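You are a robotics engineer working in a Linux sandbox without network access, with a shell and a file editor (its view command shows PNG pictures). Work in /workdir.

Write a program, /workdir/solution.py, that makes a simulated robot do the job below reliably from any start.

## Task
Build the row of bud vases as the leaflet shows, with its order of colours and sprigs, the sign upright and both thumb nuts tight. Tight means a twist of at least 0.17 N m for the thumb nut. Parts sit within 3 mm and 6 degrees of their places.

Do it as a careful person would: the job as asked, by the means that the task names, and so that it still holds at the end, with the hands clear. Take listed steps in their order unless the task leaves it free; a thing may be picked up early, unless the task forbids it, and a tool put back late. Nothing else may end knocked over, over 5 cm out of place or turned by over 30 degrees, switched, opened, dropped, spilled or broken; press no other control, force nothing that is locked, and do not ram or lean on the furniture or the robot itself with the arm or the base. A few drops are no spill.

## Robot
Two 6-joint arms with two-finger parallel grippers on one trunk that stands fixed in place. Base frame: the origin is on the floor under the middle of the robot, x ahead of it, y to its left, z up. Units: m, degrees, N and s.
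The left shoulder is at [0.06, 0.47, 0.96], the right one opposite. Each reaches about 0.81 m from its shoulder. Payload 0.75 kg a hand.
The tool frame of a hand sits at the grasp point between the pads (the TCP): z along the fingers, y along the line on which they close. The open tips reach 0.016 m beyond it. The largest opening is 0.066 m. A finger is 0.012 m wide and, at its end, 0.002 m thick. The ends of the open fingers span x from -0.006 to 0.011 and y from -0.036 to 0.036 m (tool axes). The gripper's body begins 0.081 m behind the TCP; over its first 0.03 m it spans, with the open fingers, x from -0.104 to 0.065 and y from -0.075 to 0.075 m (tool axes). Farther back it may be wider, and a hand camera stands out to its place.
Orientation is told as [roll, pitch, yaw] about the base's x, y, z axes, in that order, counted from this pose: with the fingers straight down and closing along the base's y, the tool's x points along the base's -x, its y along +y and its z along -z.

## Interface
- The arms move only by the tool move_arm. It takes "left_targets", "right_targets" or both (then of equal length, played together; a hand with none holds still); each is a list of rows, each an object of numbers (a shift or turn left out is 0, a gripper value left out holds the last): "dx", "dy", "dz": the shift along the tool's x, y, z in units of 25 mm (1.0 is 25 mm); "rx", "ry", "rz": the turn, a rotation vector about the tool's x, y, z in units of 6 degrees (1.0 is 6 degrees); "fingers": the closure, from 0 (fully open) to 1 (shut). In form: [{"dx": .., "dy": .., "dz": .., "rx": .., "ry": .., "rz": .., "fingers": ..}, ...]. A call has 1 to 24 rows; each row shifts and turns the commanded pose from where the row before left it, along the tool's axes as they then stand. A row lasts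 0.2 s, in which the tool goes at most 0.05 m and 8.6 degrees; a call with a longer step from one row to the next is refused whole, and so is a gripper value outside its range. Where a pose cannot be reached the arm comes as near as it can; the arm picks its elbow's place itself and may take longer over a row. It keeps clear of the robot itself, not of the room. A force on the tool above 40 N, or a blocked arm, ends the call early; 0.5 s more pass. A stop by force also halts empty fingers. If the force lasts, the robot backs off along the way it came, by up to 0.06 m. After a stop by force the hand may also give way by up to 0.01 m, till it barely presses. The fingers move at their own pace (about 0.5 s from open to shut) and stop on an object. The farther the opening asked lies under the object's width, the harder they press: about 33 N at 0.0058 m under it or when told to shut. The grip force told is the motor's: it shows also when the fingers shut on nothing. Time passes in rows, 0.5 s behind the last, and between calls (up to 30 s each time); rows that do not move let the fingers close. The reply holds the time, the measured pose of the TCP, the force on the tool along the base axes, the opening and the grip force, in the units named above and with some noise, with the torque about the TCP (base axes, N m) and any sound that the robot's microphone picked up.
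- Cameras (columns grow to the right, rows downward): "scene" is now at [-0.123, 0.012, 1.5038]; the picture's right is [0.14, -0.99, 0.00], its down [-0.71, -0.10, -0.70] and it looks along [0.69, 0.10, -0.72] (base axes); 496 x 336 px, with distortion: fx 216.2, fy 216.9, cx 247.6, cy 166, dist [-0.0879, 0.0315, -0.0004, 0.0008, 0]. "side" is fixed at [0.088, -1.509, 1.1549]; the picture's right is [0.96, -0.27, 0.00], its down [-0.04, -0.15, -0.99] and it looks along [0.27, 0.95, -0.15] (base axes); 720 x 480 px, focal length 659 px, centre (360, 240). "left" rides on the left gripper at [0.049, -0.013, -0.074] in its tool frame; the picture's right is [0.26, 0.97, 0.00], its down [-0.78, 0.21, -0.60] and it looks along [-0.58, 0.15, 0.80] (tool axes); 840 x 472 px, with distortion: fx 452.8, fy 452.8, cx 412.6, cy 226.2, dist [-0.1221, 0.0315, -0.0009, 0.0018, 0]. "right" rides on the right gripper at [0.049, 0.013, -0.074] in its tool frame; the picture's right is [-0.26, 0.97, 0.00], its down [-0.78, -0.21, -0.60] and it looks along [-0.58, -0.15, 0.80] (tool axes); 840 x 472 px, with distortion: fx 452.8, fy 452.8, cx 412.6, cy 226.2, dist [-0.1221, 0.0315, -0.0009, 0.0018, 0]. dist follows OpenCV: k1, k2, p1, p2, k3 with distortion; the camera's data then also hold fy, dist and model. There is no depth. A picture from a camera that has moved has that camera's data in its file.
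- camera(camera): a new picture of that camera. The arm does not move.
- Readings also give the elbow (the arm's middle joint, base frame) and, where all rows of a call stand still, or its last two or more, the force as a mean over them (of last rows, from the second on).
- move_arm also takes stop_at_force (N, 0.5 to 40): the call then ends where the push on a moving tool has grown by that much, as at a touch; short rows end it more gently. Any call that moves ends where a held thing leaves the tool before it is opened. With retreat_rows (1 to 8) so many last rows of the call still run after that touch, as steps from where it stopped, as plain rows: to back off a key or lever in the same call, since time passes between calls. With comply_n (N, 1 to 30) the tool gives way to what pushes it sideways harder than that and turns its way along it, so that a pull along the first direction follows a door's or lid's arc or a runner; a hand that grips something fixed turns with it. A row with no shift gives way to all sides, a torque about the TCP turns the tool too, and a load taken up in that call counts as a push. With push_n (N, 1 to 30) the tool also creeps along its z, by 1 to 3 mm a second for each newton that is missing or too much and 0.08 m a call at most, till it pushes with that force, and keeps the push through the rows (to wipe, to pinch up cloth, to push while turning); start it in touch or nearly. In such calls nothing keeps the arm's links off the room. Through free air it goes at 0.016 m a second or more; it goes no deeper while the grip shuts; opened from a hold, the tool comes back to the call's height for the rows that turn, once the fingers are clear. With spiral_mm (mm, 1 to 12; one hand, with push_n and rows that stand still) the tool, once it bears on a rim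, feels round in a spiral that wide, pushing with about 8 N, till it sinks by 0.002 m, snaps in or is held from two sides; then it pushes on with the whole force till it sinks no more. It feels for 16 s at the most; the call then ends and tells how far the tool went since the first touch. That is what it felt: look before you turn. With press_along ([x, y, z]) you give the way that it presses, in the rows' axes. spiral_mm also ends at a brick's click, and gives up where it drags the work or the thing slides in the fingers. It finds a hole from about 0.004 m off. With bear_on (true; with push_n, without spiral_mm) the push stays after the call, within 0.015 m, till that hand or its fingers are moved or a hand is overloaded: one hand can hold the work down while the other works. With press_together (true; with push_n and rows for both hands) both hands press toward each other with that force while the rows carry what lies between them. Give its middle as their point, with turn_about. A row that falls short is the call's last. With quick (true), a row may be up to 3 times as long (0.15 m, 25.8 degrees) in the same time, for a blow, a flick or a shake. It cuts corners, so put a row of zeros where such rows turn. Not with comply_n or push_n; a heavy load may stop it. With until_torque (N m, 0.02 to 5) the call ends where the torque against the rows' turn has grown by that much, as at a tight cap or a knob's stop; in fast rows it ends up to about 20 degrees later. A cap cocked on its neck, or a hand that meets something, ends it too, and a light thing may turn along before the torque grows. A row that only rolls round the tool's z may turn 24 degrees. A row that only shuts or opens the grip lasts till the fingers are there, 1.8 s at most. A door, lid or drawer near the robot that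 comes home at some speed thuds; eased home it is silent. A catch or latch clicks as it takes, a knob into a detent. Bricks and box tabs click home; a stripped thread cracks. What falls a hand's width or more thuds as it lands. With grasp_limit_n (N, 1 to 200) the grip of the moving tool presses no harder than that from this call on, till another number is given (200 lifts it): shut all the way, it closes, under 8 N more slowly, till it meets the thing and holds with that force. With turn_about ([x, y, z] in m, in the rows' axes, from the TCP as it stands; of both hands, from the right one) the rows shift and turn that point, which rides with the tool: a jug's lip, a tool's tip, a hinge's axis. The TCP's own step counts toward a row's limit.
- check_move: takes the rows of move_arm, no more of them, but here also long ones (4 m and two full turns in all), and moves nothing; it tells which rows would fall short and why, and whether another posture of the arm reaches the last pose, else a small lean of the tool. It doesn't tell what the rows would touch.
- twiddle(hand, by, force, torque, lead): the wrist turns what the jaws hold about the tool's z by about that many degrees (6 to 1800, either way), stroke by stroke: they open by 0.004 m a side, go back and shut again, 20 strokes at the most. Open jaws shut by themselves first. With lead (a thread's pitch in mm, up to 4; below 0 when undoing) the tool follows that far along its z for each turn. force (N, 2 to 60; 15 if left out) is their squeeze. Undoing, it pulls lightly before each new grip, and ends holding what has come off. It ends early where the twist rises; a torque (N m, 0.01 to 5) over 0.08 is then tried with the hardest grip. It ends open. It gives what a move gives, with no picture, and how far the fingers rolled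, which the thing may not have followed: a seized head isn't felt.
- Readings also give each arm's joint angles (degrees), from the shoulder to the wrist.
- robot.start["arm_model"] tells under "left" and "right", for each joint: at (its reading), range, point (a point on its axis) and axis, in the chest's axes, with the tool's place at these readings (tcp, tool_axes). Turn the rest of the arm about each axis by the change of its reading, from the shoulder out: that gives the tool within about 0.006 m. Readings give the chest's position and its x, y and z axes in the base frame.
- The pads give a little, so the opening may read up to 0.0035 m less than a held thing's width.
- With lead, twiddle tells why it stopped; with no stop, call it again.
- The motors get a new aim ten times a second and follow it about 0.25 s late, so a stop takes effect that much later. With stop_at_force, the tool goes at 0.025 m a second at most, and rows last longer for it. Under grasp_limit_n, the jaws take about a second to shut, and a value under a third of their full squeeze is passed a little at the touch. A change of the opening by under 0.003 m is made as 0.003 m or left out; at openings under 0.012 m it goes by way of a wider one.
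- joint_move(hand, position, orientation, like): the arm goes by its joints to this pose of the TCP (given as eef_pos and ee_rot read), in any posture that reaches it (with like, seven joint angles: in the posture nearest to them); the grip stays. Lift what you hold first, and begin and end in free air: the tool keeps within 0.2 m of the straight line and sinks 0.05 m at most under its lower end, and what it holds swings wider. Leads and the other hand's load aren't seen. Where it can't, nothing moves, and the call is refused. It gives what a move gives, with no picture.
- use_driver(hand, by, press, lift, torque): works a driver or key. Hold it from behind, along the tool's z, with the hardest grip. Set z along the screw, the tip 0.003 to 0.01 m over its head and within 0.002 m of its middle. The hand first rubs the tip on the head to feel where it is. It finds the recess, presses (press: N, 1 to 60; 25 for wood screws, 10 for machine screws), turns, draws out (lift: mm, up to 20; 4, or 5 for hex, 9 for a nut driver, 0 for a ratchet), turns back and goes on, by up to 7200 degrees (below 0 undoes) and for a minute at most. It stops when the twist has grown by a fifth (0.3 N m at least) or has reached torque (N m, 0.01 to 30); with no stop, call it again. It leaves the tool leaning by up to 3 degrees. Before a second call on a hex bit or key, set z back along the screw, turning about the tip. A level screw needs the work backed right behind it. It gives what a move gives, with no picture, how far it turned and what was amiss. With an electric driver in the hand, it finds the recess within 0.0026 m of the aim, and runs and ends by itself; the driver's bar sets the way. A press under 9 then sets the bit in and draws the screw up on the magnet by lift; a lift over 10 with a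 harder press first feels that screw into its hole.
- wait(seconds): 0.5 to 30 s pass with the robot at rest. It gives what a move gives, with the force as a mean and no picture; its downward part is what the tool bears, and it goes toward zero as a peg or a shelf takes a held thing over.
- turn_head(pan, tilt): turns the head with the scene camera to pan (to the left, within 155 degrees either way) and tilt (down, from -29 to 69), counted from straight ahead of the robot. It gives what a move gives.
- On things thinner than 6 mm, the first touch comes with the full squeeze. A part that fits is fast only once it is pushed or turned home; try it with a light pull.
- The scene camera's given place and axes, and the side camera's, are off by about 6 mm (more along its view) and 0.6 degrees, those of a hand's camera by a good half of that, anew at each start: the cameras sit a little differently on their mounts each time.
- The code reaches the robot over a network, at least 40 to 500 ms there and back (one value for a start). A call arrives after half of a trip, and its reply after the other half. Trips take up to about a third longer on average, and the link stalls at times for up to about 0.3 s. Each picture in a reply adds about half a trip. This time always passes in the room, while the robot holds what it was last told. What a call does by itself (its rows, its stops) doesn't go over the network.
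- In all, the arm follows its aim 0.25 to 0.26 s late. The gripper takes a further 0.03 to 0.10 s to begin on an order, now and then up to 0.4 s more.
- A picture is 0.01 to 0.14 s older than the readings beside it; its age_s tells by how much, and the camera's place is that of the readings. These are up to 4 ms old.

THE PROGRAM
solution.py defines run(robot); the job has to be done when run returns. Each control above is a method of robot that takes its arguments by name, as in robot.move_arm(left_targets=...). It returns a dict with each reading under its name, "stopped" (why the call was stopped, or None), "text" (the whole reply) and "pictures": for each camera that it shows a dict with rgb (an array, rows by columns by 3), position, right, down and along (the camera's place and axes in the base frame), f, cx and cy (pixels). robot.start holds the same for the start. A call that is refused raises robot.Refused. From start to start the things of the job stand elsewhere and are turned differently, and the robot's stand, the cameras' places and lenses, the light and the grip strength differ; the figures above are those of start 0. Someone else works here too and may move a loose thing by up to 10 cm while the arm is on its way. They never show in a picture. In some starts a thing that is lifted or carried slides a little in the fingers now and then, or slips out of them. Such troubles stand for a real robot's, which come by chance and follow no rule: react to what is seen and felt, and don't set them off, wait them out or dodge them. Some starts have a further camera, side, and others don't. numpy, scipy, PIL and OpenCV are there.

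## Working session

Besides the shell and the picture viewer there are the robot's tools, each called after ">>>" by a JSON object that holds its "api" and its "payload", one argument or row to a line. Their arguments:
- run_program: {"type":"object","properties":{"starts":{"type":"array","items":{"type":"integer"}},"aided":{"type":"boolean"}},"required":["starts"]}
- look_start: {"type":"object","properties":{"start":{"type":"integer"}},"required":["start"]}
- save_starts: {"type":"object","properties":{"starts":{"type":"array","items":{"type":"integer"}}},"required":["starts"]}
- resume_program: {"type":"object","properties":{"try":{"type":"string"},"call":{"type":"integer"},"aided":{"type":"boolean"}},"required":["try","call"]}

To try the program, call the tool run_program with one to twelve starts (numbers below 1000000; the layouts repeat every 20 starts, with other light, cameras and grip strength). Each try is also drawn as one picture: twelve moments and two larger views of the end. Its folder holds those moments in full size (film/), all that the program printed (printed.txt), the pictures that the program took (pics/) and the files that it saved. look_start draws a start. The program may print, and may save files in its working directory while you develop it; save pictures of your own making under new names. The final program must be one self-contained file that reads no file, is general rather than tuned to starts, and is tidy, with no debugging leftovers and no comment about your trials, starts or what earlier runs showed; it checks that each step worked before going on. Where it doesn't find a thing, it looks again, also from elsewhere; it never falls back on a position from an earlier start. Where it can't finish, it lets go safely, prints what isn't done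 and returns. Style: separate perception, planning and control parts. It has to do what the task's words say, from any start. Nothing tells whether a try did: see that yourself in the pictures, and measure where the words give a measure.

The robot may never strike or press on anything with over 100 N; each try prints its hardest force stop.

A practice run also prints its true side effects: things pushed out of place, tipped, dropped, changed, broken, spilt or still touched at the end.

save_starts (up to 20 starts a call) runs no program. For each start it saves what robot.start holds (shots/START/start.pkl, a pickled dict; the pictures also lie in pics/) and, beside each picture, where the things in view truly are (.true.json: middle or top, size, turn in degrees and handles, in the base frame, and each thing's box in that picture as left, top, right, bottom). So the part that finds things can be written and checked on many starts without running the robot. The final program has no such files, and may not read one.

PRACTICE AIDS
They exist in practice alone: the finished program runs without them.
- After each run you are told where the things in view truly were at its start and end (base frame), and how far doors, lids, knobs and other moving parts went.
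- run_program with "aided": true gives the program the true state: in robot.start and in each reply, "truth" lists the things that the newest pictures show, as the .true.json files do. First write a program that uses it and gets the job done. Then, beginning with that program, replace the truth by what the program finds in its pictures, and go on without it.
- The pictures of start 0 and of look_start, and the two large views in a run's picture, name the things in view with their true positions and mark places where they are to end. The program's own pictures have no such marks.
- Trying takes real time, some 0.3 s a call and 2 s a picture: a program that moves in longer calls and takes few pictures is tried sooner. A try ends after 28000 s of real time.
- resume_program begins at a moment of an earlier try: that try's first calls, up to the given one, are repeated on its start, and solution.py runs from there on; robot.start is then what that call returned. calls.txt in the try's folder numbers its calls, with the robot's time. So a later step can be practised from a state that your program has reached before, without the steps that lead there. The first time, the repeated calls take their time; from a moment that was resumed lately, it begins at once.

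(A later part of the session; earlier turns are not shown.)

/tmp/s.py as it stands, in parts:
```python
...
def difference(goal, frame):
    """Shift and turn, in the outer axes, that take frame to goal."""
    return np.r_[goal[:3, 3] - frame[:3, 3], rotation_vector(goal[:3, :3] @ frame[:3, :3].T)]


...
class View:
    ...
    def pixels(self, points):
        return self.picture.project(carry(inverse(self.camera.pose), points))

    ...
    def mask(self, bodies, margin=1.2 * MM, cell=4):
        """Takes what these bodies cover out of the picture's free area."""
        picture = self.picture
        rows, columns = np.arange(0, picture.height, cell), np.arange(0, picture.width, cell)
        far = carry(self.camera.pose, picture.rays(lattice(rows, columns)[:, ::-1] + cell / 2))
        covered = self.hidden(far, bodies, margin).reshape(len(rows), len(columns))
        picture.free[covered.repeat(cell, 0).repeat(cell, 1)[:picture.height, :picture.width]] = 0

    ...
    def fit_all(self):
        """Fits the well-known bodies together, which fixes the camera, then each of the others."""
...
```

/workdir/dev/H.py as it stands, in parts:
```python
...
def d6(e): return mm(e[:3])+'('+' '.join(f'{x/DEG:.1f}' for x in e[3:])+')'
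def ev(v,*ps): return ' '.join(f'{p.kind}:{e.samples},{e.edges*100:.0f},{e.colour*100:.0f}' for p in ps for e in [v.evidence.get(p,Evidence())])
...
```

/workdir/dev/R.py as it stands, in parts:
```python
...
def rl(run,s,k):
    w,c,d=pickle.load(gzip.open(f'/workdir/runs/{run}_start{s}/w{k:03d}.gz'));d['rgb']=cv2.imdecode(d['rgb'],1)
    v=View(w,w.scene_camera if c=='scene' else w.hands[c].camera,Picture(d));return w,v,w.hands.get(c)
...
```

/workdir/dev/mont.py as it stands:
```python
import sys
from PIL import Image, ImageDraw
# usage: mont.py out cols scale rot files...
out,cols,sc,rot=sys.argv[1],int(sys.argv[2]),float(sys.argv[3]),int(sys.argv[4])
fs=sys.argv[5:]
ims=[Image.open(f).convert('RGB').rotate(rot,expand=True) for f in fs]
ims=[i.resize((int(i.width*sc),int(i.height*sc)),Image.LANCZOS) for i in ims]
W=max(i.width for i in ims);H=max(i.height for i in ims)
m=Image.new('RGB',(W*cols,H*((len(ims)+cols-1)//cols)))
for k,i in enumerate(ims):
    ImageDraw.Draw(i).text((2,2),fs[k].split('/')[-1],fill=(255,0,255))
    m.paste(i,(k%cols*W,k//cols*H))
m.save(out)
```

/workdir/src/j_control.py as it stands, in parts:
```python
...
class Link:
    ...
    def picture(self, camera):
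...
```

```bash
cd /workdir; cat src/k_scout.py src/l_handler.py src/m_nuts.py src/n_job.py
```

```text
# =====================================================================================
# Skills: taking the cameras to where things can be seen
# =====================================================================================

class Scout:
    # Target on the tray in mm, distance in m, swing and tilt in degrees and opening in mm, for the
    # left hand. The postures differ enough to tell the errors of the arm's joints apart.
    SURVEY = ((-10, 310, 0.38, 0, 0, 66), (-50, 310, 0.32, 35, 15, 66), (-30, 130, 0.30, -25, 0, 66),
              (-68, -20, 0.26, 10, 30, 45), (-68, 120, 0.22, 45, 10, 45))

    def __init__(self, link, world, planner, arms):
        self.link, self.world, self.planner, self.arms = link, world, planner, arms
        self.eyes = Eyes(link, world)

    def park(self, hand):
        rest = pose(hand.shoulder + (0.26, 0.04 * SIDES[hand.side], 0.06), FINGERS_DOWN)
        if length(rest[:3, 3] - hand.position) > 0.05:
            self.arms[hand].travel(rest, 0.04)

    def use(self, hand):
        """The arm of a hand, with the other one out of its way."""
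        self.park(self.world.other(hand))
        return self.arms[hand]

    def survey(self):
        """Finds the tray and the parts on it, and calibrates both arms against them."""
        blank = self.world.state()
        for pan, shift in ((0, 0), (8, 35), (-8, -35), (15, 70)):
            self.world.restore(blank)
            for hand in self.arms:
                self.park(hand)
            self.link.call("turn_head", pan=pan, tilt=48)
            self.eyes.find_tray()
            if self.world.tray.located:
                self.eyes.expect_in_racks()
                if all(self._calibrate(hand, shift) for hand in self.arms):
                    return
        raise Setback("the pictures of the tray do not agree")

    def _calibrate(self, hand, shift):
        world, arm, sign, agreements = self.world, self.use(hand), SIDES[hand.side], []
        for x, y, distance, swing, tilt, opening in self.SURVEY:
            target = world.tray.at(x, sign * (y - shift), 25)[:3, 3]
            arm.travel(self.planner.viewpoint(hand, target, distance, sign * swing, tilt), 0.04, opening * MM)
            view = self.eyes.look(hand, at_fingers=True)
            agreements.append(view.agreement())
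            for part in (world.base, world.rail, *(world.vases if sign > 0 else world.nuts)):
                if agreements[-1] > 0.6 and (not part.located or view.evidence[part].refutes):
                    part.located = False
                    self.eyes.find(view, part, upright=True)
        log("agreements", np.round(agreements, 2))
        return np.median(agreements[-3:]) > 0.68 and agreements[-1] > 0.6

    def view(self, hand, target, distance, swing=0, tilt=20):
        self.arms[hand].travel(self.planner.viewpoint(hand, target, distance, swing, tilt), 0.03,
                               None if self.world.held_by(hand) else FULL_OPENING)
        return self.eyes.look(hand)

    def nearest_hand(self, target):
        hand = min(self.arms, key=lambda hand: length(target - hand.shoulder)
                   + bool(self.world.held_by(hand)))
        self.use(hand)
        return hand

    def require(self, view, *parts):
        """Gives up as lost the named parts that a view does not confirm, and any that it refutes."""
        lost = [part for part in self.world.parts if part in view.evidence
                and not isinstance(part.parent, Hand) and not view.evidence[part].confirms
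                and (view.evidence[part].refutes or part in parts)]
        lost = [part for part in lost if not view.refit(part, (spread(2, 2), spread(5, 6)))]
        if lost:
            log("LOST", [(part.name, view.evidence[part]) for part in lost])
            for part in lost:
                part.located = False
            raise Setback("not seen where expected: " + ", ".join(part.name for part in lost))

    def find_lost(self):
        for part in self.world.parts:
            if not part.located:
                self.find(part)

    def find(self, part):
        """Looks for a part about where it was last, then all over the tray and the table before it."""
        tray, former = self.world.tray, (part.parent, part.local)
        spots = list(carry(tray.pose, lattice((-0.14, 0.05), around(0.36, 0.18), (0,))))
        if part.parent is not None:
            last = np.r_[carry(part.pose, part.shape.middle)[:2], tray.position[2]]
            spots = [last, last] + sorted(spots, key=lambda spot: length(spot - last))
        for spot, swing in zip(spots, itertools.cycle((0, 40, -30))):
            view = self.view(self.nearest_hand(spot), spot, 0.32, swing, 0)
            if spot is spots[0] and former[0] is not None:
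                self.world.put(part, *former, spread(3, 3))
                view.fit([part])
                if view.evidence[part].convinces and self.examine(part):
                    return
                part.located = False
            if self.eyes.find(view, part) and self.examine(part):
                return
            part.located = False
        raise Setback(f"the {part.name} is nowhere to be seen")

    def examine(self, part):
        """Looks at a part closely from two sides; tells whether it is really there."""
        evidence = []
        for swing in (-30, 30):
            middle = carry(part.pose, part.shape.middle)
            self.world.unsettle(part, spread(0.5, 0.5), pose(middle))
            view = self.view(self.nearest_hand(middle), middle, 0.17 + part.shape.size / 2, swing, 10)
            evidence.append(view.evidence[part])
        log("examined", part.name, d6(difference(part.pose, np.eye(4))), evidence)
        return any(e.convinces for e in evidence) and all(e.confirms or e.samples < 25 for e in evidence)


# =====================================================================================
# Skills: picking parts up and setting them in their seats
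# =====================================================================================

class Handler:
    def __init__(self, scout):
        self.scout, self.world, self.planner, self.eyes = scout, scout.world, scout.planner, scout.eyes
        self.grip, self.seat = None, None

    @property
    def arm(self):
        return self.scout.arms[self.grip.hand]

    def place(self, part, seat):
        if isinstance(part.parent, Hand) or not seat.holds(part):
            self.bring(part, seat)
            self.release(part)

    def bring(self, part, seat):
        """Takes a part into a seat, by way of the table where no one grip will do, and holds on."""
        for _ in range(3):
            if not isinstance(part.parent, Hand):
                self._fetch(part, seat)
            self._insert(part)
            if self.seat is seat:
                return
            self.release(part)
        raise Setback(f"the {part.name} cannot be taken to its place")

    def release(self, part):
        arm, seat = self.arm, self.seat
        self.let_go(part)
        arm.slide(backed(arm.hand.pose, APPROACH))
        if part.kind == "sprig":
            self.world.unsettle(part, spread((2, 2, 0), (5, 5, 0)), part.at(0, 0, 60))
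        view = self.eyes.look(arm.hand)
        view.refit(part, (spread((3, 3, 0), (0, 0, 3)), spread(2, 2), spread(6, 5)))
        log("   released", d6(difference(part.pose, seat.pose @ self.grip.turn)), view.evidence[part])
        if part.kind == "sprig" or not (view.evidence[part].confirms and seat.holds(part)):
            self.scout.require(self._second_view(), part)
            log("   second", d6(difference(part.pose, seat.pose @ self.grip.turn)))
        if not seat.holds(part):
            raise Setback(f"the {part.name} did not stay in its place")

    def let_go(self, part):
        self.arm.set_fingers(HANDLING[part.kind].opening * MM)
        seat, home = self.seat, self.seat.local @ self.grip.turn
        if not seat.depth:
            home[:2, 3] = carry(inverse(seat.carrier.pose), part.position)[:2]
        self.world.put(part, seat.carrier, home, spread((0.8, 0.8, 0.5), (0.5, 0.5 + tilt_of(home) / DEG, 1)))

    def recover(self):
        """After a setback: notes what has left the fingers, and raises the hands clear."""
        for hand, arm in self.scout.arms.items():
            part = self.world.held_by(hand)
            if part and not self._feels(part):
                self.world.put(part, self.world.tray, inverse(self.world.tray.pose) @ part.pose, np.zeros(6))
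                part.located, part = False, None
            if not part and hand.opening < 0.012:
                arm.set_fingers(0.014)
            if self.planner.room(hand, [hand.pose], 0.01) < 0.01:
                arm.slide(shifted(hand.pose, Z * self.planner.rise(part)) if part
                          else backed(hand.pose, APPROACH))

    def _fetch(self, part, seat):
        rise = self.planner.rise(part)
        self.seat, self.grip = seat, self.planner.grip(part, part.pose, seat, rise)
        if self.grip is None:
            self.seat, self.grip = self.planner.stopover(part, seat, rise)
        if self.grip is None:
            part.located = False
            raise Setback(f"there is no way to grip the {part.name}")
        handling, hand = HANDLING[part.kind], self.grip.hand
        log(part.name, hand.side, "tilt", round(180 - tilt_of(self.grip.tool) / DEG), mm(part.position))
        arm = self.scout.use(hand)
        arm.travel(backed(part.pose @ self.grip.tool, APPROACH), opening=max(handling.opening, 40) * MM)
        self.scout.require(self.eyes.look(hand), part)
        if handling.opening < 20:
            arm.set_fingers(handling.opening * MM)
            arm.slide(backed(part.pose @ self.grip.tool, 0.015))
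        arm.slide(part.pose @ self.grip.tool)
        self.scout.require(self.eyes.look(hand))
        arm.settle(part.pose @ self.grip.tool, 0.9 * MM)
        arm.set_fingers(handling.shut * MM, handling.force)
        if not self._feels(part):
            log("   opening", hand.opening)
            arm.set_fingers(max(handling.opening * MM, hand.opening + 0.008))
            part.located = False
            raise Setback(f"the fingers did not close on the {part.name}")
        self.world.put(part, hand, inverse(hand.pose) @ part.pose, spread(0.7, (0.7, 1, 1.5)),
                       hand.pose @ pose(PAD))
        self._check_hold(part)
        upward = part.pose[:3, 2] if tilt_of(part.pose) < 10 * DEG else Z
        arm.slide(shifted(hand.pose, upward * rise), 0.006)
        self._check_hold(part)

    def _feels(self, part):
        handling, opening = HANDLING[part.kind], self.grip.hand.opening / MM
        return max(handling.shut + 0.5, handling.width - 4) < opening < handling.width + 2.5

    def _check_hold(self, part, view=None):
        """Sees how a part lies in the fingers now."""
        hand = part.parent
        if not self._feels(part):
            raise Setback(f"the {part.name} has left the fingers")
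        pad = hand.pose @ pose(PAD)
        self.world.unsettle(part, spread(0.2, 0.2), pad)
        view = view or self.eyes.look(hand)
        view.refit(part, (spread((2, 0.3, 2), (1, 3, 1)), spread((6, 0.5, 6), (2, 10, 2))), pad)
        log("   hold", hand.opening, d6(difference(part.local @ self.grip.tool @ pose(PAD), pose(PAD))), ev(view, part, self.seat.carrier))
        return view

    def _second_view(self):
        """The seat's mouth as the other hand sees it."""
        hand = self.grip.hand
        mouth = self.seat.pose[:3, 3] + Z * (self.seat.depth + 0.01)
        return self.scout.view(self.world.other(hand), mouth, 0.24, 0, 25)

    def _check_aim(self, part):
        """Makes sure of both the held part and its seat, if need be with the other hand's camera."""
        carrier, view = self.seat.carrier, self._check_hold(part)
        seen = view.evidence[carrier].confirms or carrier is self.world.tray
        if part.kind == "sprig" or not (seen and view.evidence[part].confirms):
            self.world.unsettle(part, spread(0.3, (0.5, 1.5, 0.5)), part.parent.pose @ pose(PAD))
            view = self._check_hold(part, self._second_view())
        self.scout.require(view, *([] if seen else [carrier]))

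    def _insert(self, part):
        arm, seat, feet = self.arm, self.seat, np.array(HANDLING[part.kind].feet) * MM
        self.scout.use(arm.hand).travel(self._above(part, seat.depth + HOVER))
        self._check_aim(part)
        for attempt in range(8):
            aside = rotation(Z * attempt * 2.4) @ X * 0.5 * MM * np.sqrt(max(attempt - 1, 0))
            arm.settle(self._above(part, seat.depth + 2.5 * MM, aside), min(seat.slack / 2.7, 2 * MM),
                       carry(part.local, feet))
            if self._lower(part, aside) and seat.force:
                arm.press(seat.force)
            self.world.unsettle(self.world.base, spread((0.5, 0.5, 0), (0, 0, 0.2)))
            self._check_hold(part)
            log("   in", mm(seat.misses(part)))
            if seat.holds(part) and seat.misses(part)[0] < seat.slack:
                return
            arm.slide(self._above(part, seat.depth + 6 * MM), 5 * MM, push=np.zeros(3))
            self._check_aim(part)
        raise Setback(f"the {part.name} did not enter its place")

    def _above(self, part, height, aside=0):
        """The tool pose that has a held part so far above its place."""
        return shifted(self.seat.pose @ self.grip.turn, Z * height + aside) @ inverse(part.local)

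    def _lower(self, part, aside):
        """Goes down in short strides, and wiggles where the part catches; tells if it got home."""
        seat, stalls = self.seat, 0
        while (height := seat.misses(part)[0]) > 1.8 * MM and stalls < 2:
            log("   at", mm(seat.misses(part)))
            stride = 5.5 * MM if not 12 * MM < height < seat.depth - 12 * MM else min(0.03, height - 7 * MM)
            goal = max(height - stride, -MM)
            self.arm.slide(self._above(part, goal, aside), stride / 2.5, push=np.zeros(3))
            if seat.misses(part)[0] > max(goal + 2 * MM + stride / 10, 1.8 * MM):
                log("   wiggle", mm(seat.misses(part)))
                self.wiggle(part, aside, (1.3 + 0.7 * stalls) * MM, min(2 + stalls, seat.force))
            stalls = stalls + 1 if seat.misses(part)[0] > height - MM else 0
        return stalls < 2

    def wiggle(self, part, aside, radius, force):
        tool = self._above(part, self.seat.misses(part)[0] - MM, aside)
        path, reach = [], np.abs(HANDLING[part.kind].feet).max() * MM
        for angle in np.linspace(0, 4 * np.pi, 13)[1:]:
            turn = 0.7 * np.sin(1.5 * angle) / reach if reach else 0
            step = np.array([np.cos(angle), np.sin(angle), 0, 0, 0, turn]) * np.sin(angle / 4) * radius
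            path.append(self.arm.hand.angles_for(displaced(tool, step)))
        self.arm.follow(path, push=-Z * force)


# =====================================================================================
# Skills: running a thumb nut down its stud
# =====================================================================================

class NutTurner:
    SWING = 165 * DEG     # of the wrist, to either side
    NEEDED_TWIST = 0.17   # N m
    WANTED_TWIST = 0.26

    def __init__(self, handler, nut, post):
        self.handler, self.scout, self.world = handler, handler.scout, handler.world
        self.nut, self.post, self.arm, self.friction = nut, post, None, 0.15
        self.home = Seat(post, (0, 0, POST_SHOULDER + RAIL_HEIGHT), NUT_TRAVEL, 0)
        self.stud = Seat(post, (0, 0, POST_SHOULDER + RAIL_HEIGHT + NUT_TRAVEL), 1.5, 2)

    def start(self):
        """Sets the nut on the stud and gives it the first few turns."""
        if self.nut.parent is self.post:
            self._approach()
        else:
            self.handler.bring(self.nut, self.stud)
            self.arm = self.handler.arm
            self.handler.wiggle(self.nut, 0, 1.3 * MM, 2)
            log("   on stud", mm(self.stud.misses(self.nut)))
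            self._turn()
            self.handler.let_go(self.nut)
        for _ in range(3):
            self._stroke()
        if self._withdraw() > NUT_TRAVEL * MM - MM:
            raise Setback("the nut has not taken the thread")

    def tighten(self):
        self._approach()
        twist = next(filter(None, (self._stroke() for _ in range(8))), 0)
        gap = self._withdraw()
        if twist < 1.15 * self.NEEDED_TWIST or gap > 2.8 * MM:
            raise Setback(f"the nut took {twist:.2f} N m, {gap / MM:.1f} mm above the rail")
        print(f"nut tightened to {twist:.2f} N m")

    def _approach(self):
        hand = self.scout.nearest_hand(self.nut.position)
        self.arm, outward = self.scout.arms[hand], self.nut.position - hand.shoulder
        heading = np.arctan2(outward[1], outward[0])
        self.arm.travel(backed(self._tool(heading), APPROACH), opening=HANDLING["nut"].opening * MM)
        self.scout.require(self._look(), self.nut)
        self.arm.slide(self._tool(heading))

    def _withdraw(self):
        """Leaves the nut, and tells how far it is from its home."""
        hand = self.arm.hand
        self.arm.roll(-hand.readings[5], 23.5 * DEG)
        self._look()
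        self.arm.slide(backed(hand.pose, APPROACH))
        self.scout.require(self.scout.eyes.look(hand), self.nut)
        log("   gap", mm(self.home.misses(self.nut)))
        return self.home.misses(self.nut)[0]

    def _tool(self, heading):
        handling = HANDLING["nut"]
        spot = self.nut.at(*handling.spots[0])[:3, 3]
        return pose(spot, hand_axes(heading, 0)) @ pose(-np.array(handling.pad) * MM)

    def _look(self):
        world = self.world
        world.unsettle(self.nut, spread((0.1, 0.1, 1), 0))
        world.unsettle(self.post, spread((0.3, 0.3, 0), 0.3))
        world.unsettle(world.rail, spread((1, 1, 0), (0, 0, 0.3)))
        world.unsettle(world.base, spread((0.5, 0.5, 0), (0, 0, 0.1)))
        return self.scout.eyes.look(self.arm.hand)

    def _stroke(self):
        """One swing of the wrist; tells the twist that the nut took, if it came to its stop."""
        arm, hand, handling = self.arm, self.arm.hand, HANDLING["nut"]
        arm.roll(-self.SWING - hand.readings[5], 23.5 * DEG)
        self.friction = max(0.12, -arm.twist)
        log("   friction", arm.twist)
        view = self._look()
        arm.settle(self._tool(yaw_of(hand.pose) + np.pi), 0.8 * MM)
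        arm.set_fingers(0, handling.force)
        log("   stroke", mm(self.home.misses(self.nut)), mm(carry(inverse(hand.pose), self.nut.position)), hand.opening, ev(view, self.nut))
        try:
            if abs(hand.opening / MM - handling.width + 1) > 3.5:
                raise Setback("the fingers did not close on the nut")
            return self._twist_tight() if self._turn() else 0
        finally:
            arm.set_fingers(handling.opening * MM)

    def _turn(self):
        """Turns slowly to the end of the wrist's swing; tells whether the nut stopped it first."""
        while (rest := self.SWING - self.arm.hand.readings[5]) > 10 * DEG:
            stopped = self.arm.roll(min(rest, 112 * DEG), 4.8 * DEG, until_torque=0.1)
            if stopped or self.arm.twist > self.friction + 0.15:
                return True
        return False

    def _twist_tight(self):
        twists = [0.0]
        self.arm.set_fingers(0, 60)
        while len(twists) < 10 and twists[-1] < self.WANTED_TWIST:
            self.arm.roll(0.8 * DEG, DEG)
            twists.append(self.arm.twist - self.friction)
        log("      twists", np.round(twists, 2), self.arm.hand.opening)
        return max(twists) if max(twists) > self.NEEDED_TWIST else 0


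# =====================================================================================
# The job
# =====================================================================================

class Job:
    ATTEMPTS = 5

    def __init__(self, robot):
        self.world = world = World()
        link, planner = Link(robot, world), Planner(world)
        arms = {hand: Arm(link, planner, hand) for hand in world.hands.values()}
        self.scout = Scout(link, world, planner, arms)
        self.handler = Handler(self.scout)
        self.steps = [("find the kit", self.scout.survey), *self._leaflet()]

    def _leaflet(self):
        """The leaflet's steps in their order, each with a text and an action."""
        world, base = self.world, self.world.base

        def step(text, part, *seat, **options):
            return text, partial(self.handler.place, part, Seat(*seat, **options))

        for side, post, y in zip(SIDES, world.posts, SOCKET_YS):
            yield step(f"set the {side} post", post, base, (ROW_X, y, BASE_HEIGHT - SOCKET_DEPTH),
                       SOCKET_DEPTH, 8)
        for vase, y in zip(world.vases, SEAT_YS):
            yield step(f"set the {vase.name}", vase, base, (ROW_X, y, BASE_HEIGHT - SEAT_DEPTH),
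                       SEAT_DEPTH, 4)
        yield step("set the sign", world.sign, base, (SLOT_X, 0, BASE_HEIGHT - SLOT_DEPTH),
                   SLOT_DEPTH, 5, lean=-4)
        yield step("lay the rail", world.rail, base, (ROW_X, 0, BASE_HEIGHT - SOCKET_DEPTH + POST_SHOULDER),
                   VASE_HEIGHT - SEAT_DEPTH + SOCKET_DEPTH - POST_SHOULDER, 5)
        left, right = (NutTurner(self.handler, nut, post) for nut, post in zip(world.nuts, world.posts))
        yield from (("start the left nut", left.start), ("start the right nut", right.start),
                    ("tighten the right nut", right.tighten), ("tighten the left nut", left.tighten))
        for sprig, k in zip(world.sprigs, itertools.chain(*SPRIG_SEATS.values())):
            yield step(f"put a {sprig.name} in the {world.vases[k].name}", sprig, world.vases[k],
                       (0, 0, VASE_FLOOR), VASE_HEIGHT - VASE_FLOOR, 0, slack=16)

    def run(self):
        try:
            while self.steps:
                self._carry_out(*self.steps[0])
                del self.steps[0]
                checkpoint(f"s{len(self.steps)}")
        except Setback:
            print("NOT DONE:", "; ".join(text for text, _ in self.steps))
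        for hand in self.scout.arms:
            self.scout.park(hand)

    def _carry_out(self, text, action):
        for attempt in range(self.ATTEMPTS):
            try:
                if attempt:
                    self.handler.recover()
                if self.world.tray.located:
                    self.scout.find_lost()
                return action()
            except Setback as setback:
                print(f"{text}: {setback}")
                log("SETBACK", text, setback, D.calls)
                checkpoint(f"x{D.calls}")
        raise Setback(text)


def run(robot):
    Job(robot).run()
```

```bash
cd /workdir; cat dev/S.py dev/H.py dev/R.py dev/full.py dev/build.py dev/br.sh dev/lg.sh dev/mv.sh dev/tx.py dev/sub.py
```

```text
"""loads the src parts into this namespace, with drawing helpers"""
import glob,pickle,sys,os,time,json
for f in sorted(glob.glob('/workdir/src/*.py')): exec(compile(open(f).read(),f,'exec'))
np.set_printoptions(suppress=True,linewidth=220,precision=2)
def overlay(view,sc=1,flip=True,bodies=None):
    im=((view.picture.rgb[...,::-1]/255.)**.75*255).astype(np.uint8)
    e=cv2.morphologyEx(view.picture.free,cv2.MORPH_GRADIENT,np.ones((2,2)));im[e>0]=(160,100,0)
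    im=cv2.resize(im,None,fx=sc,fy=sc,interpolation=cv2.INTER_CUBIC if sc>1 else cv2.INTER_AREA)
    B=bodies or view.world.things();s=view._sample(B,5/sc)
    for u,o in zip(s.pixels,s.owners):
        ev=view.evidence.get(B[o],Evidence())
        cv2.circle(im,tuple(np.rint(((u+.5)*sc-.5)*8).astype(int)),7,(0,255,0) if ev.confirms else (0,0,255),-1,cv2.LINE_AA,3)
    return np.ascontiguousarray(im[::-1,::-1]) if flip and view.camera.name!='scene' else im
def evtext(view): return ' '.join(f"{b.name.replace(' vase','').replace(' ','')[:6]}:{e.samples},{e.edges*100:.0f},{e.colour*100:.0f}" for b,e in view.evidence.items() if e.samples)
"""dev harness: logging robot, overlays, checkpoints"""
import S
from S import *
import traceback,gzip
class D: calls=0;looks=0;log=None;job=None;truth=None;clock=0;pics=0
def log(*a): print(*a,file=D.log,flush=True)
def mm(v): return '('+' '.join(f'{x*1e3:.1f}' for x in v)+')'
def d6(e): return mm(e[:3])+'('+' '.join(f'{x/DEG:.1f}' for x in e[3:])+')'
def ev(v,*ps): return ' '.join(f'{p.kind}:{e.samples},{e.edges*100:.0f},{e.colour*100:.0f}' for p in ps for e in [v.evidence.get(p,Evidence())])
S.ev=ev;S.D=D;S.log=log;S.mm=mm;S.d6=d6
class Spy:
    def __init__(s,r): s.r=r;s.start=r.start;s.Refused=r.Refused
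    def __reduce__(s): return (int,())
    def __getattr__(s,n):
        def f(**k):
            try: o=getattr(s.r,n)(**k)
            except s.r.Refused as e: D.calls+=1;log('REFUSED',n,e);raise
            D.calls+=1;D.clock=o.get('clock',D.clock)
            if o.get('truth'): D.truth=o['truth']
            if n=='camera': D.data=o['pictures'][k['camera']]
            extra={a:b for a,b in o.items() if not a.startswith(('left','right','chest','head')) and a not in('text','pictures','truth','clock','taken','stopped')}
            if o.get('stopped') or extra or n=='twiddle': log(f'#{D.calls}',n,o.get('stopped'),{a:b for a,b in extra.items() if not a.startswith('stopped')})
            print(D.calls,n,o['text'].replace('\n',' | '),file=D.text,flush=True)
            return o
        return f
def save_view(v,before):
    D.looks+=1;im=overlay(v,2 if v.camera.name=='scene' else 1);cv2.imwrite(f'v{D.looks:03d}.jpg',im)
    ev=' '.join(f"{b.name.replace(' vase','').replace(' ','')[:5]}:{e.samples},{e.edges*100:.0f},{e.colour*100:.0f}" for b,e in v.evidence.items() if (e.samples>=25 and not e.confirms and b.kind!='rack'))
    log(f'  v{D.looks} #{D.calls} {v.camera.name[0]}',ev)
def hook():
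    look=Eyes.look;ft=Eyes.find_tray;pic=Link.picture
    def picture(s,c):
        p=pic(s,c);d=dict(D.data);d['rgb']=cv2.imencode('.jpg',d['rgb'],[cv2.IMWRITE_JPEG_QUALITY,98,cv2.IMWRITE_JPEG_SAMPLING_FACTOR,cv2.IMWRITE_JPEG_SAMPLING_FACTOR_444])[1]
        with gzip.open(f'w{D.looks+1:03d}.gz','wb',1) as f: pickle.dump((s.world,c,d),f)
        return p
    def l(s,*a,**k): v=look(s,*a,**k);save_view(v,None);return v
    def t(s,*a,**k): v=ft(s,*a,**k);save_view(v,None);return v
    fo=Arm.follow
    def follow(s,path,*a,**k):
        q0=s.angles;tr=s.lead.weights.copy();a0=s.aim;se=np.zeros(6);last=q0
        for p in path: mv=np.abs(p-last)>.04*DEG;se=np.where(mv,np.sign(p-last),se);last=np.where(mv,p,last)
        held=s.hand.world.held_by(s.hand)
        try: return fo(s,path,*a,**k)
        finally:
            cmd=lambda a:Chain.solve(shifted(a,-s.hand.shoulder))+s.hand.misreading(s.hand.loads)
            pickle.dump(dict(side=s.side,call=D.calls,q0=q0,path=np.array(path),q=s.angles,c0=cmd(a0),c=cmd(s.aim),senses=se,held=held and held.kind,trim=tr,push=k.get('push'),loads=s.hand.loads),D.moves);D.moves.flush()
    Arm.follow=follow;D.moves=open('moves.pkl','wb')
    Eyes.look=l;Eyes.find_tray=t;Link.picture=picture
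def checkpoint(name):
    pickle.dump((D.job,D.calls,D.looks),open(f'ck_{name}.pkl','wb'));log(f'== {name} call {D.calls} t {D.clock}')
S.checkpoint=checkpoint
def refresh(w):
    new={b.name:b.shape for b in World().bodies if b.kind!='finger'}
    for b in w.bodies:
        if b.name in new: b.shape=new[b.name]
    for h in w.hands.values():
        for s,f in h.fingers.items(): f.shape=finger_shape(s)
def main(robot,script,resume=None):
    D.log=open('log.txt','w');D.text=open('text.txt','w');hook();spy=Spy(robot)
    try:
        if resume:
            s=os.getcwd().split('start')[-1].split('_')[0]
            D.job,D.calls,D.looks=pickle.load(open(glob.glob(f'/workdir/runs/{resume[0]}_start{s}/ck_{resume[1]}.pkl')[0],'rb'));D.job.link.robot=spy;refresh(D.job.world)
            for a in D.job.arms.values():
                if not hasattr(a,'lead'): a.lead=Lead();a.aim_known=False
        else: D.job=Job(spy)
        script(D.job)
    except Exception: log(traceback.format_exc());print('EXC')
    log('end call',D.calls,'t',D.clock)
from H import *
from plot import grid
D.log=sys.stdout
def rl(run,s,k):
    w,c,d=pickle.load(gzip.open(f'/workdir/runs/{run}_start{s}/w{k:03d}.gz'));d['rgb']=cv2.imdecode(d['rgb'],1)
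    v=View(w,w.scene_camera if c=='scene' else w.hands[c].camera,Picture(d));return w,v,w.hands.get(c)
def ck(run,s,name): return pickle.load(open(f'/workdir/runs/{run}_start{s}/ck_{name}.pkl','rb'))[0]
import sys; sys.path.insert(0,'/workdir/dev')
from H import *
def run(robot): main(robot,lambda j:j.run())
"""concatenates src into one file without the dev lines"""
import glob,re,sys
t='\n\n\n'.join(open(f).read().strip('\n') for f in sorted(glob.glob('/workdir/src/*.py')))+'\n'
t=re.sub(r'^ *(log|checkpoint)\(.*\n','',t,flags=re.M)
compile(t,'s','exec');open(sys.argv[1] if len(sys.argv)>1 else '/workdir/solution.py','w').write(t);print(t.count('\n'),'lines')
#!/bin/bash
# br.sh run : brief of all starts
for d in /workdir/runs/$1_start*; do echo "--- $d"; grep -E '^(#|SETB|LOST|REFU|agree|exam|Trace|end|[A-Za-z]*Error)|twists|opening' $d/log.txt | grep -v "torque grew" | cut -c1-${2:-170}; done
#!/bin/bash
# lg.sh run start
grep -v '^  v[0-9]* #[0-9]* . $' /workdir/runs/$1_start$2/log.txt
#!/bin/bash
# mv.sh run start scale cols k...
r=$1;s=$2;sc=$3;c=$4;shift 4
python3 /workdir/dev/mont.py /workdir/dev/m.png $c $sc 0 $(for k in "$@"; do printf "/workdir/runs/${r}_start${s}/v%03d.jpg " $k; done)
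"""tx.py run start side first last : joint readings per call"""
import sys,re;from R import *
run,s,side,a,b=sys.argv[1:6]
for l in open(f'/workdir/runs/{run}_start{s}/text.txt'):
    k=int(l.split()[0])
    if int(a)<=k<=int(b) and f'{side}_eef_pos' in l:
        g=lambda n:json.loads(re.findall(f'{side}_{n}: ([^|]*)',l)[-1])
        T=pose(np.array(g('eef_pos'))-SHOULDER*(1,SIDES[side],1),Rotation.from_euler('xyz',g('ee_rot'),degrees=True).as_matrix()@FINGERS_DOWN)
        print(k,l.split()[1][:5],mm(g('eef_pos')),Chain.solve(T)/DEG,g('force'),g('wrist_torque')[2],g('grip_width'),g('grasp_force'))
def sub(f,a,b):
    f='/workdir/'+f;s=open(f).read();assert s.count(a)==1,(f,s.count(a),a);open(f,'w').write(s.replace(a,b))
```

```bash
cd /workdir; ls runs | tail -8; for s in 4 5 6 7 8 9; do echo "--- $s"; awk '/^== s12/{f=1} /^== s10/{f=0} f' runs/022_start$s/log.txt | grep -v '^  v[0-9]* #[0-9]* . $' | grep -v '^   at' | head -24 | cut -c1-150; done
```

```text
020_start3
021_start3
022_start4
022_start5
022_start6
022_start7
022_start8
022_start9
--- 4
== s12 call 274 t 522.7
sign left tilt 0 (411.9 340.7 748.1)
   hold 0.0048 (1.9 -0.5 -3.2)(-0.6 6.7 -1.5) sign:68,81,75 base:19,88,50
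   hold 0.0048 (2.2 -0.6 -3.9)(-0.8 7.7 -1.5) sign:67,86,79 base:18,89,50
   hold 0.0048 (2.4 -0.6 -3.9)(-0.8 8.8 -1.5) sign:66,83,61 base:106,77,47
   wiggle (9.7 1.4)
   wiggle (8.1 1.8)
   wiggle (6.7 2.6)
   wiggle (6.4 2.5)
   hold 0.0048 (2.5 -0.6 -4.1)(-0.8 10.0 -1.7) sign:66,78,61 base:94,80,35
   in (7.3 1.7)
   hold 0.0048 (2.7 -0.6 -4.2)(-0.6 11.4 -2.0) sign:67,79,63 base:94,80,39
   wiggle (6.6 3.0)
   wiggle (6.3 1.4)
   wiggle (6.1 1.6)
   hold 0.0048 (1.5 -0.4 -4.4)(0.1 5.7 -1.0) sign:68,83,62 base:91,80,33
   in (10.3 5.4)
   hold 0.0048 (1.1 -0.7 -5.2)(0.5 2.7 -0.1) sign:93,82,60 base:106,76,43
   wiggle (10.7 1.2)
   wiggle (6.3 2.0)
   wiggle (6.4 2.0)
   hold 0.0048 (1.3 0.3 -0.9)(1.6 -2.4 0.0) sign:77,73,57 base:110,77,50
   in (5.0 2.0)
   hold 0.0048 (1.3 0.4 -0.5)(1.6 -3.1 0.0) sign:111,75,62 base:94,70,31
--- 5
== s12 call 282 t 555.0
sign left tilt 0 (408.7 347.1 748.0)
   opening 0.0
SETBACK set the sign the fingers did not close on the sign 299
== x299 call 299 t 590.2
  v80 #302 l rail:116,36,88
  v81 #304 l rail:156,40,77
examined sign (403.9 345.2 752.6)(-0.2 5.5 0.9) [Evidence(samples=124, edges=0.532903926834529, colour=0.9362442536187274), Evidence(samples=116, edge
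sign left tilt 0 (403.9 345.2 752.6)
   hold 0.0048 (0.5 -0.9 -1.0)(-0.3 0.1 -0.6) sign:48,87,55 base:0,0,50
   hold 0.0048 (0.5 -0.9 -0.9)(-1.7 0.2 -0.4) sign:79,89,56 base:0,0,50
   hold 0.0048 (0.5 -1.0 -1.0)(-1.7 0.2 -0.3) sign:49,85,58 base:103,82,53
   wiggle (4.8 1.1)
   wiggle (4.9 1.4)
  v88 #333 l rail:33,34,50
   hold 0.0046 (0.5 -0.9 -1.1)(-1.7 0.3 -0.3) sign:47,83,75 base:94,80,46
   in (4.8 1.5)
   hold 0.0046 (0.5 -0.9 -1.1)(-1.7 0.4 -0.3) sign:47,84,76 base:102,81,46
   wiggle (13.3 2.0)
   wiggle (4.2 1.2)
   wiggle (4.5 1.1)
  v90 #349 l rail:35,34,50
   hold 0.0046 (0.5 -0.8 -1.2)(-1.7 0.4 -0.3) sign:46,82,74 base:92,81,45
   in (4.4 1.5)
--- 6
== s12 call 342 t 728.3
sign left tilt 0 (410.9 342.7 748.2)
   hold 0.0046 (-0.4 -0.1 -0.5)(-0.6 2.2 0.1) sign:55,82,76 base:7,89,50
   hold 0.0046 (-0.0 -0.3 -1.2)(-0.0 3.6 -0.1) sign:82,85,74 base:11,89,50
   hold 0.0046 (0.1 -0.3 -1.4)(0.1 3.9 -0.2) sign:83,83,86 base:108,78,50
   wiggle (10.2 1.2)
   wiggle (7.6 2.3)
   wiggle (5.8 1.6)
   wiggle (4.0 2.1)
   wiggle (4.0 2.0)
   hold 0.0046 (0.4 -0.1 -0.7)(0.4 2.5 -0.1) sign:54,81,79 base:101,78,63
   in (4.2 0.8)
   hold 0.0046 (0.3 -0.0 -0.6)(0.8 2.1 -0.2) sign:83,83,89 base:103,79,60
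   wiggle (3.3 1.3)
   wiggle (3.0 2.6)
   wiggle (2.9 2.0)
   hold 0.0046 (0.2 0.1 -0.3)(0.9 1.5 -0.3) sign:54,79,86 base:108,78,76
   in (2.6 0.7)
   hold 0.0046 (0.2 0.2 -0.2)(1.0 1.2 -0.3) sign:83,82,89 base:106,78,52
   wiggle (9.4 2.7)
   hold 0.0046 (0.1 0.4 0.0)(1.1 1.5 -0.2) sign:57,80,83 base:97,76,74
   in (-0.7 0.4)
  v96 #406 l rail:225,36,78
   released (-0.0 -0.0 -0.0)(0.0 5.0 -0.3) Evidence(samples=107, edges=0.8063070771613208, colour=0.8592282478548376)
--- 7
== s12 call 254 t 513.0
sign left tilt 0 (408.3 341.8 749.5)
   hold 0.0046 (0.6 0.3 0.1)(-0.1 -0.0 -0.4) sign:67,80,83 base:5,88,50
   hold 0.0046 (0.5 0.2 -0.2)(-0.1 0.3 -0.3) sign:100,85,83 base:5,89,50
  v80 #272 l rail:121,39,73
   hold 0.0046 (0.6 0.2 -0.4)(0.3 0.3 -0.2) sign:99,81,83 base:124,79,63
   wiggle (9.6 1.2)
   wiggle (9.4 1.6)
   hold 0.0046 (0.8 0.3 -0.4)(0.7 0.1 0.1) sign:100,82,82 base:115,75,67
   in (10.0 0.9)
   hold 0.0046 (0.7 0.4 -0.3)(1.0 0.0 0.3) sign:102,82,83 base:123,78,61
   wiggle (9.3 1.5)
   wiggle (9.2 1.2)
  v83 #297 l rail:32,34,50
   hold 0.0046 (0.7 0.5 -0.1)(1.1 -0.2 0.4) sign:70,80,84 base:120,74,54
   in (0.4 0.5)
  v84 #300 l rail:248,34,76
   released (0.0 0.4 -0.1)(-0.0 5.3 -0.2) Evidence(samples=111, edges=0.8111023984172056, colour=0.8513743833096009)
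== s11 call 300 t 599.6
SETBACK lay the rail there is no way to grip the rail 300
== x300 call 300 t 599.6
  v87 #307 l base:42,52,0
examined rail (586.5 22.4 761.3)(0.9 -0.8 1.0) [Evidence(samples=435, edges=0.6337613832432484, colour=0.8814205492516426), Evidence(samples=542, edge
rail left tilt 40 (586.5 22.4 761.3)
--- 8
== s12 call 263 t 494.7
sign left tilt 8 (415.4 341.2 747.3)
   hold 0.0046 (0.7 -0.5 0.2)(-0.1 0.1 -0.1) sign:42,87,84 base:0,0,50
   hold 0.0046 (0.7 -0.6 -0.0)(0.1 0.3 0.0) sign:67,88,77 base:0,0,50
   hold 0.0046 (0.7 -0.6 -0.2)(0.1 0.4 0.0) sign:67,87,68 base:98,81,48
   wiggle (9.5 1.9)
   wiggle (3.3 0.8)
   hold 0.0046 (0.7 -0.5 -0.3)(0.2 0.5 0.2) sign:42,85,68 base:84,82,45
   in (0.7 0.3)
   released (0.2 -0.0 -0.0)(0.0 5.0 0.2) Evidence(samples=54, edges=0.8431128582241304, colour=0.8543543696602112)
== s11 call 294 t 554.4
rail left tilt 45 (589.1 20.6 761.5)
   hold 0.0372 (0.9 -0.4 1.6)(0.3 -0.4 -0.1) rail:269,86,68 base:55,83,50
   hold 0.0372 (0.9 -0.4 1.5)(0.4 -0.3 -0.1) rail:269,87,65 base:91,77,50
   hold 0.0372 (1.0 -0.4 1.5)(0.4 -0.3 -0.1) rail:269,85,60 base:22,90,79
   hold 0.0372 (0.9 -0.4 1.5)(0.3 -0.3 -0.2) rail:166,72,49 base:30,86,50
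   in (0.9 2.0)
   released (1.0 -0.5 0.5)(-0.0 0.1 0.0) Evidence(samples=194, edges=0.8125675467745357, colour=0.7041544493915786)
--- 9
== s12 call 286 t 602.4
sign left tilt 0 (415.8 344.7 749.7)
   opening 0.0
SETBACK set the sign the fingers did not close on the sign 303
== x303 call 303 t 642.2
  v85 #306 l base:64,18,50 rail:132,35,61 post:62,9,51
  v86 #308 l tray:112,20,94 base:428,19,46 post:35,18,56 nut:26,20,81 red:26,0,50 white:28,31,72
  v87 #311 l tray:123,25,62 base:367,34,36 rail:109,13,24 post:66,3,67 red:68,29,61 orang:66,14,78 white:66,1,57 green:68,20,65 blue:26,7,21 sign:146,
examined sign (348.1 125.5 743.3)(-0.8 -14.7 1.8) [Evidence(samples=101, edges=0.6238008252688786, colour=0.5856433881438896), Evidence(samples=146, e
  v88 #313 l tray:173,25,67 base:124,13,54 red:34,13,84
  v89 #316 l base:167,30,42 rail:144,28,51 post:72,17,68
  v90 #319 l tray:169,18,75 base:58,26,50
examined sign (369.3 356.3 756.6)(-2.3 91.0 -0.3) [Evidence(samples=178, edges=0.6621349119456683, colour=0.8617144248080553), Evidence(samples=158, e
SETBACK set the sign there is no way to grip the sign 319
== x319 call 319 t 705.5
  v91 #321 l tray:217,36,76 base:72,23,56 rail:130,25,64 post:75,10,59
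  v92 #323 l base:168,32,39 rail:146,29,50 post:94,15,53 red:30,17,25 orang:29,12,15
  v93 #326 l tray:172,19,77 base:47,23,50
examined sign (366.7 357.3 760.5)(-2.3 92.8 -1.0) [Evidence(samples=176, edges=0.7063216360098294, colour=0.853727667664665), Evidence(samples=175, ed
SETBACK set the sign there is no way to grip the sign 326
== x326 call 326 t 725.2
  v94 #328 l tray:220,36,79 base:69,26,50 rail:124,33,64 post:73,13,60
  v95 #330 l base:173,29,38 rail:145,31,50 post:105,20,56 red:35,24,25 orang:32,23,15
  v96 #333 l tray:172,18,74 base:56,22,50
```

```bash
cd /workdir; for s in 4 5 6 7 8 9; do echo "--- $s"; awk '/^== s12/{f=1} /^== s11/{f=0} f' runs/022_start$s/log.txt | grep -E '^  v|released' | head -40 | awk '{printf "%s ", $1}'; echo; done
```

```text
--- 4
v76 v77 v78 v79 v80 v81 v82 v83 v84 v85 v86 v87 v88 released 
--- 5
v78 v79 v80 v81 v82 v83 v84 v85 v86 v87 v88 v89 v90 v91 v92 v93 v94 v95 v96 v97 v98 v99 v100 v101 v102 v103 v104 v105 v106 released 
--- 6
v86 v87 v88 v89 v90 v91 v92 v93 v94 v95 v96 released 
--- 7
v76 v77 v78 v79 v80 v81 v82 v83 v84 released 
--- 8
v76 v77 v78 v79 v80 v81 v82 released 
--- 9
v83 v84 v85 v86 v87 v88 v89 v90 v91 v92 v93 v94 v95 v96 v97 v98 v99 
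```

```bash
cd /workdir; dev/mv.sh 022 5 0.9 2 78 79 87 88
```

```text
(no output)
```

View /workdir/dev/m.png

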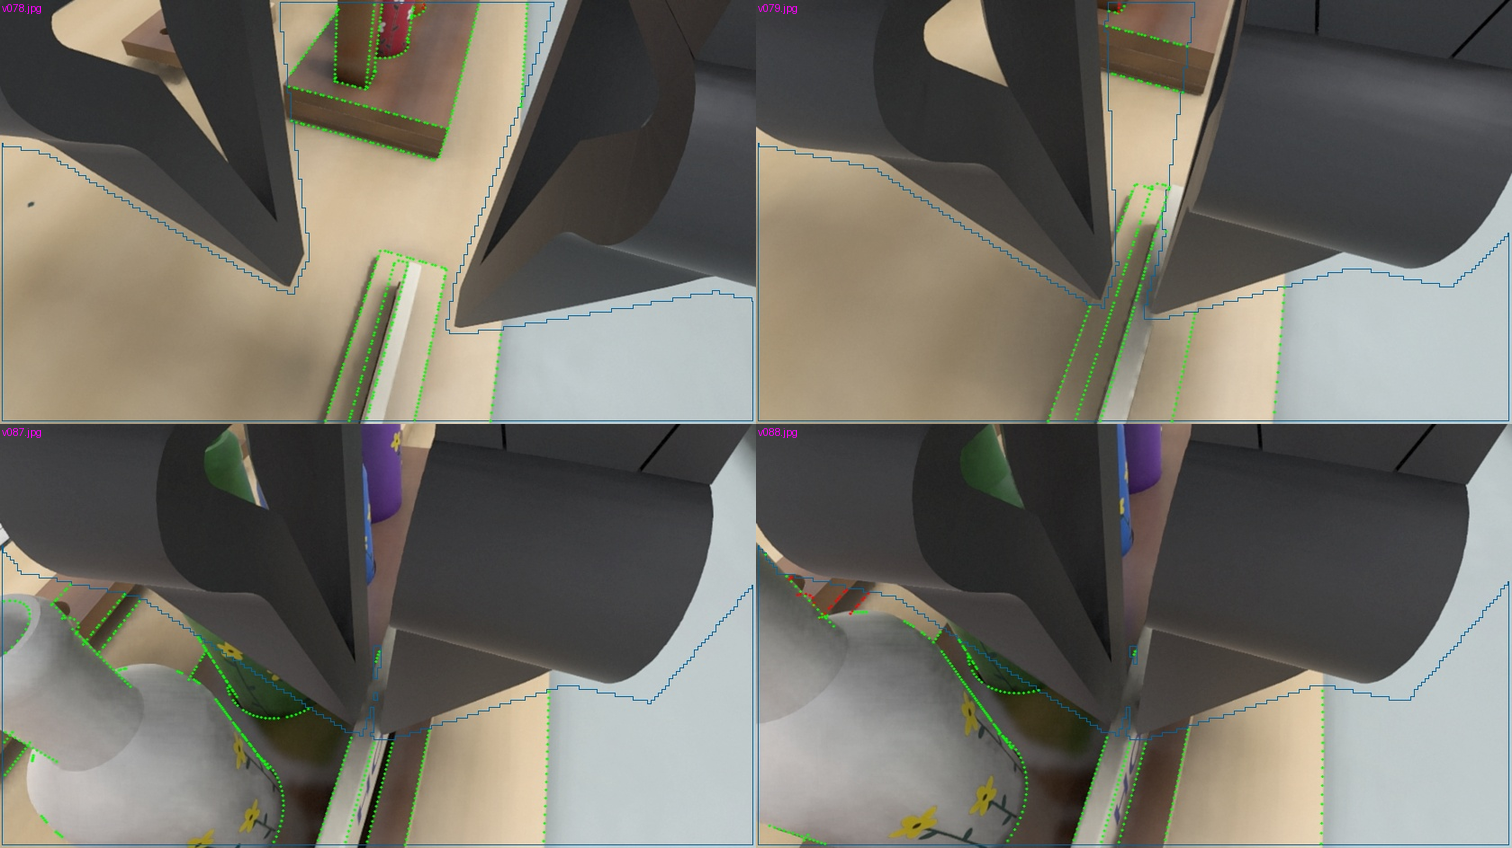

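```bash
cd /workdir/dev; cat > u1.py <<'E'
from R import *
ims=[]
for s,k in ((5,78),(5,80),(5,81),(4,76),(6,86),(7,76),(8,76),(9,83)):
    w,v,h=rl('022',s,k)
    v.mask(h.fingers.values());v.fit_all()
    c=v.pixels(w.racks['sign rack'].at(0,0,15)[:3,3]).astype(int)
    im=v.picture.rgb[...,::-1];im=cv2.copyMakeBorder(im,200,200,200,200,0)
    ims.append(cv2.resize(im[c[1]+80:c[1]+320,c[0]+80:c[0]+320][::-1,::-1],None,fx=1.7,fy=1.7,interpolation=cv2.INTER_CUBIC))
    print(s,k,d6(difference(w.sign.local,np.eye(4))),w.sign.parent.name,d6(difference(w.racks['sign rack'].local,np.eye(4))),ev(v,w.sign,w.racks['sign rack']))
cv2.imwrite('m.png',np.vstack([np.hstack(ims[:4]),np.hstack(ims[4:])]))
E
python3 u1.py
```

```text
5 78 (0.9 1.0 -0.0)(-0.0 7.6 0.3) sign rack (-124.7 320.3 0.0)(0.0 0.0 0.1) sign:97,59,36 rack:108,86,50
5 80 (1.0 1.4 -0.1)(0.0 7.5 0.3) sign rack (-124.7 320.2 0.1)(0.0 0.0 -0.0) sign:0,0,0 rack:131,53,50
5 81 (-3.8 -1.2 3.4)(-1.3 7.8 -0.4) sign rack (-124.6 320.1 0.2)(0.0 0.0 -0.1) sign:125,52,93 rack:174,45,50
4 76 (0.9 -0.1 -0.0)(0.0 -1.6 -0.2) sign rack (-124.7 320.0 -0.1)(0.0 0.0 0.0) sign:103,67,79 rack:111,82,50
6 86 (0.8 0.8 -0.0)(-0.0 7.9 -0.2) sign rack (-124.8 320.0 0.2)(0.0 0.0 0.1) sign:96,63,28 rack:107,86,50
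7 76 (0.6 -0.0 -0.0)(0.1 -1.3 -0.1) sign rack (-124.5 320.1 -0.1)(0.0 0.0 0.1) sign:104,78,75 rack:113,85,50
8 76 (0.6 0.1 -0.0)(0.1 -1.0 -0.1) sign rack (-124.8 320.2 -0.1)(0.0 0.0 0.1) sign:98,84,71 rack:98,84,50
9 83 (0.9 1.5 0.0)(-0.1 9.9 -0.4) sign rack (-122.6 320.2 0.0)(0.0 0.0 0.1) sign:99,69,44 rack:110,56,50
```

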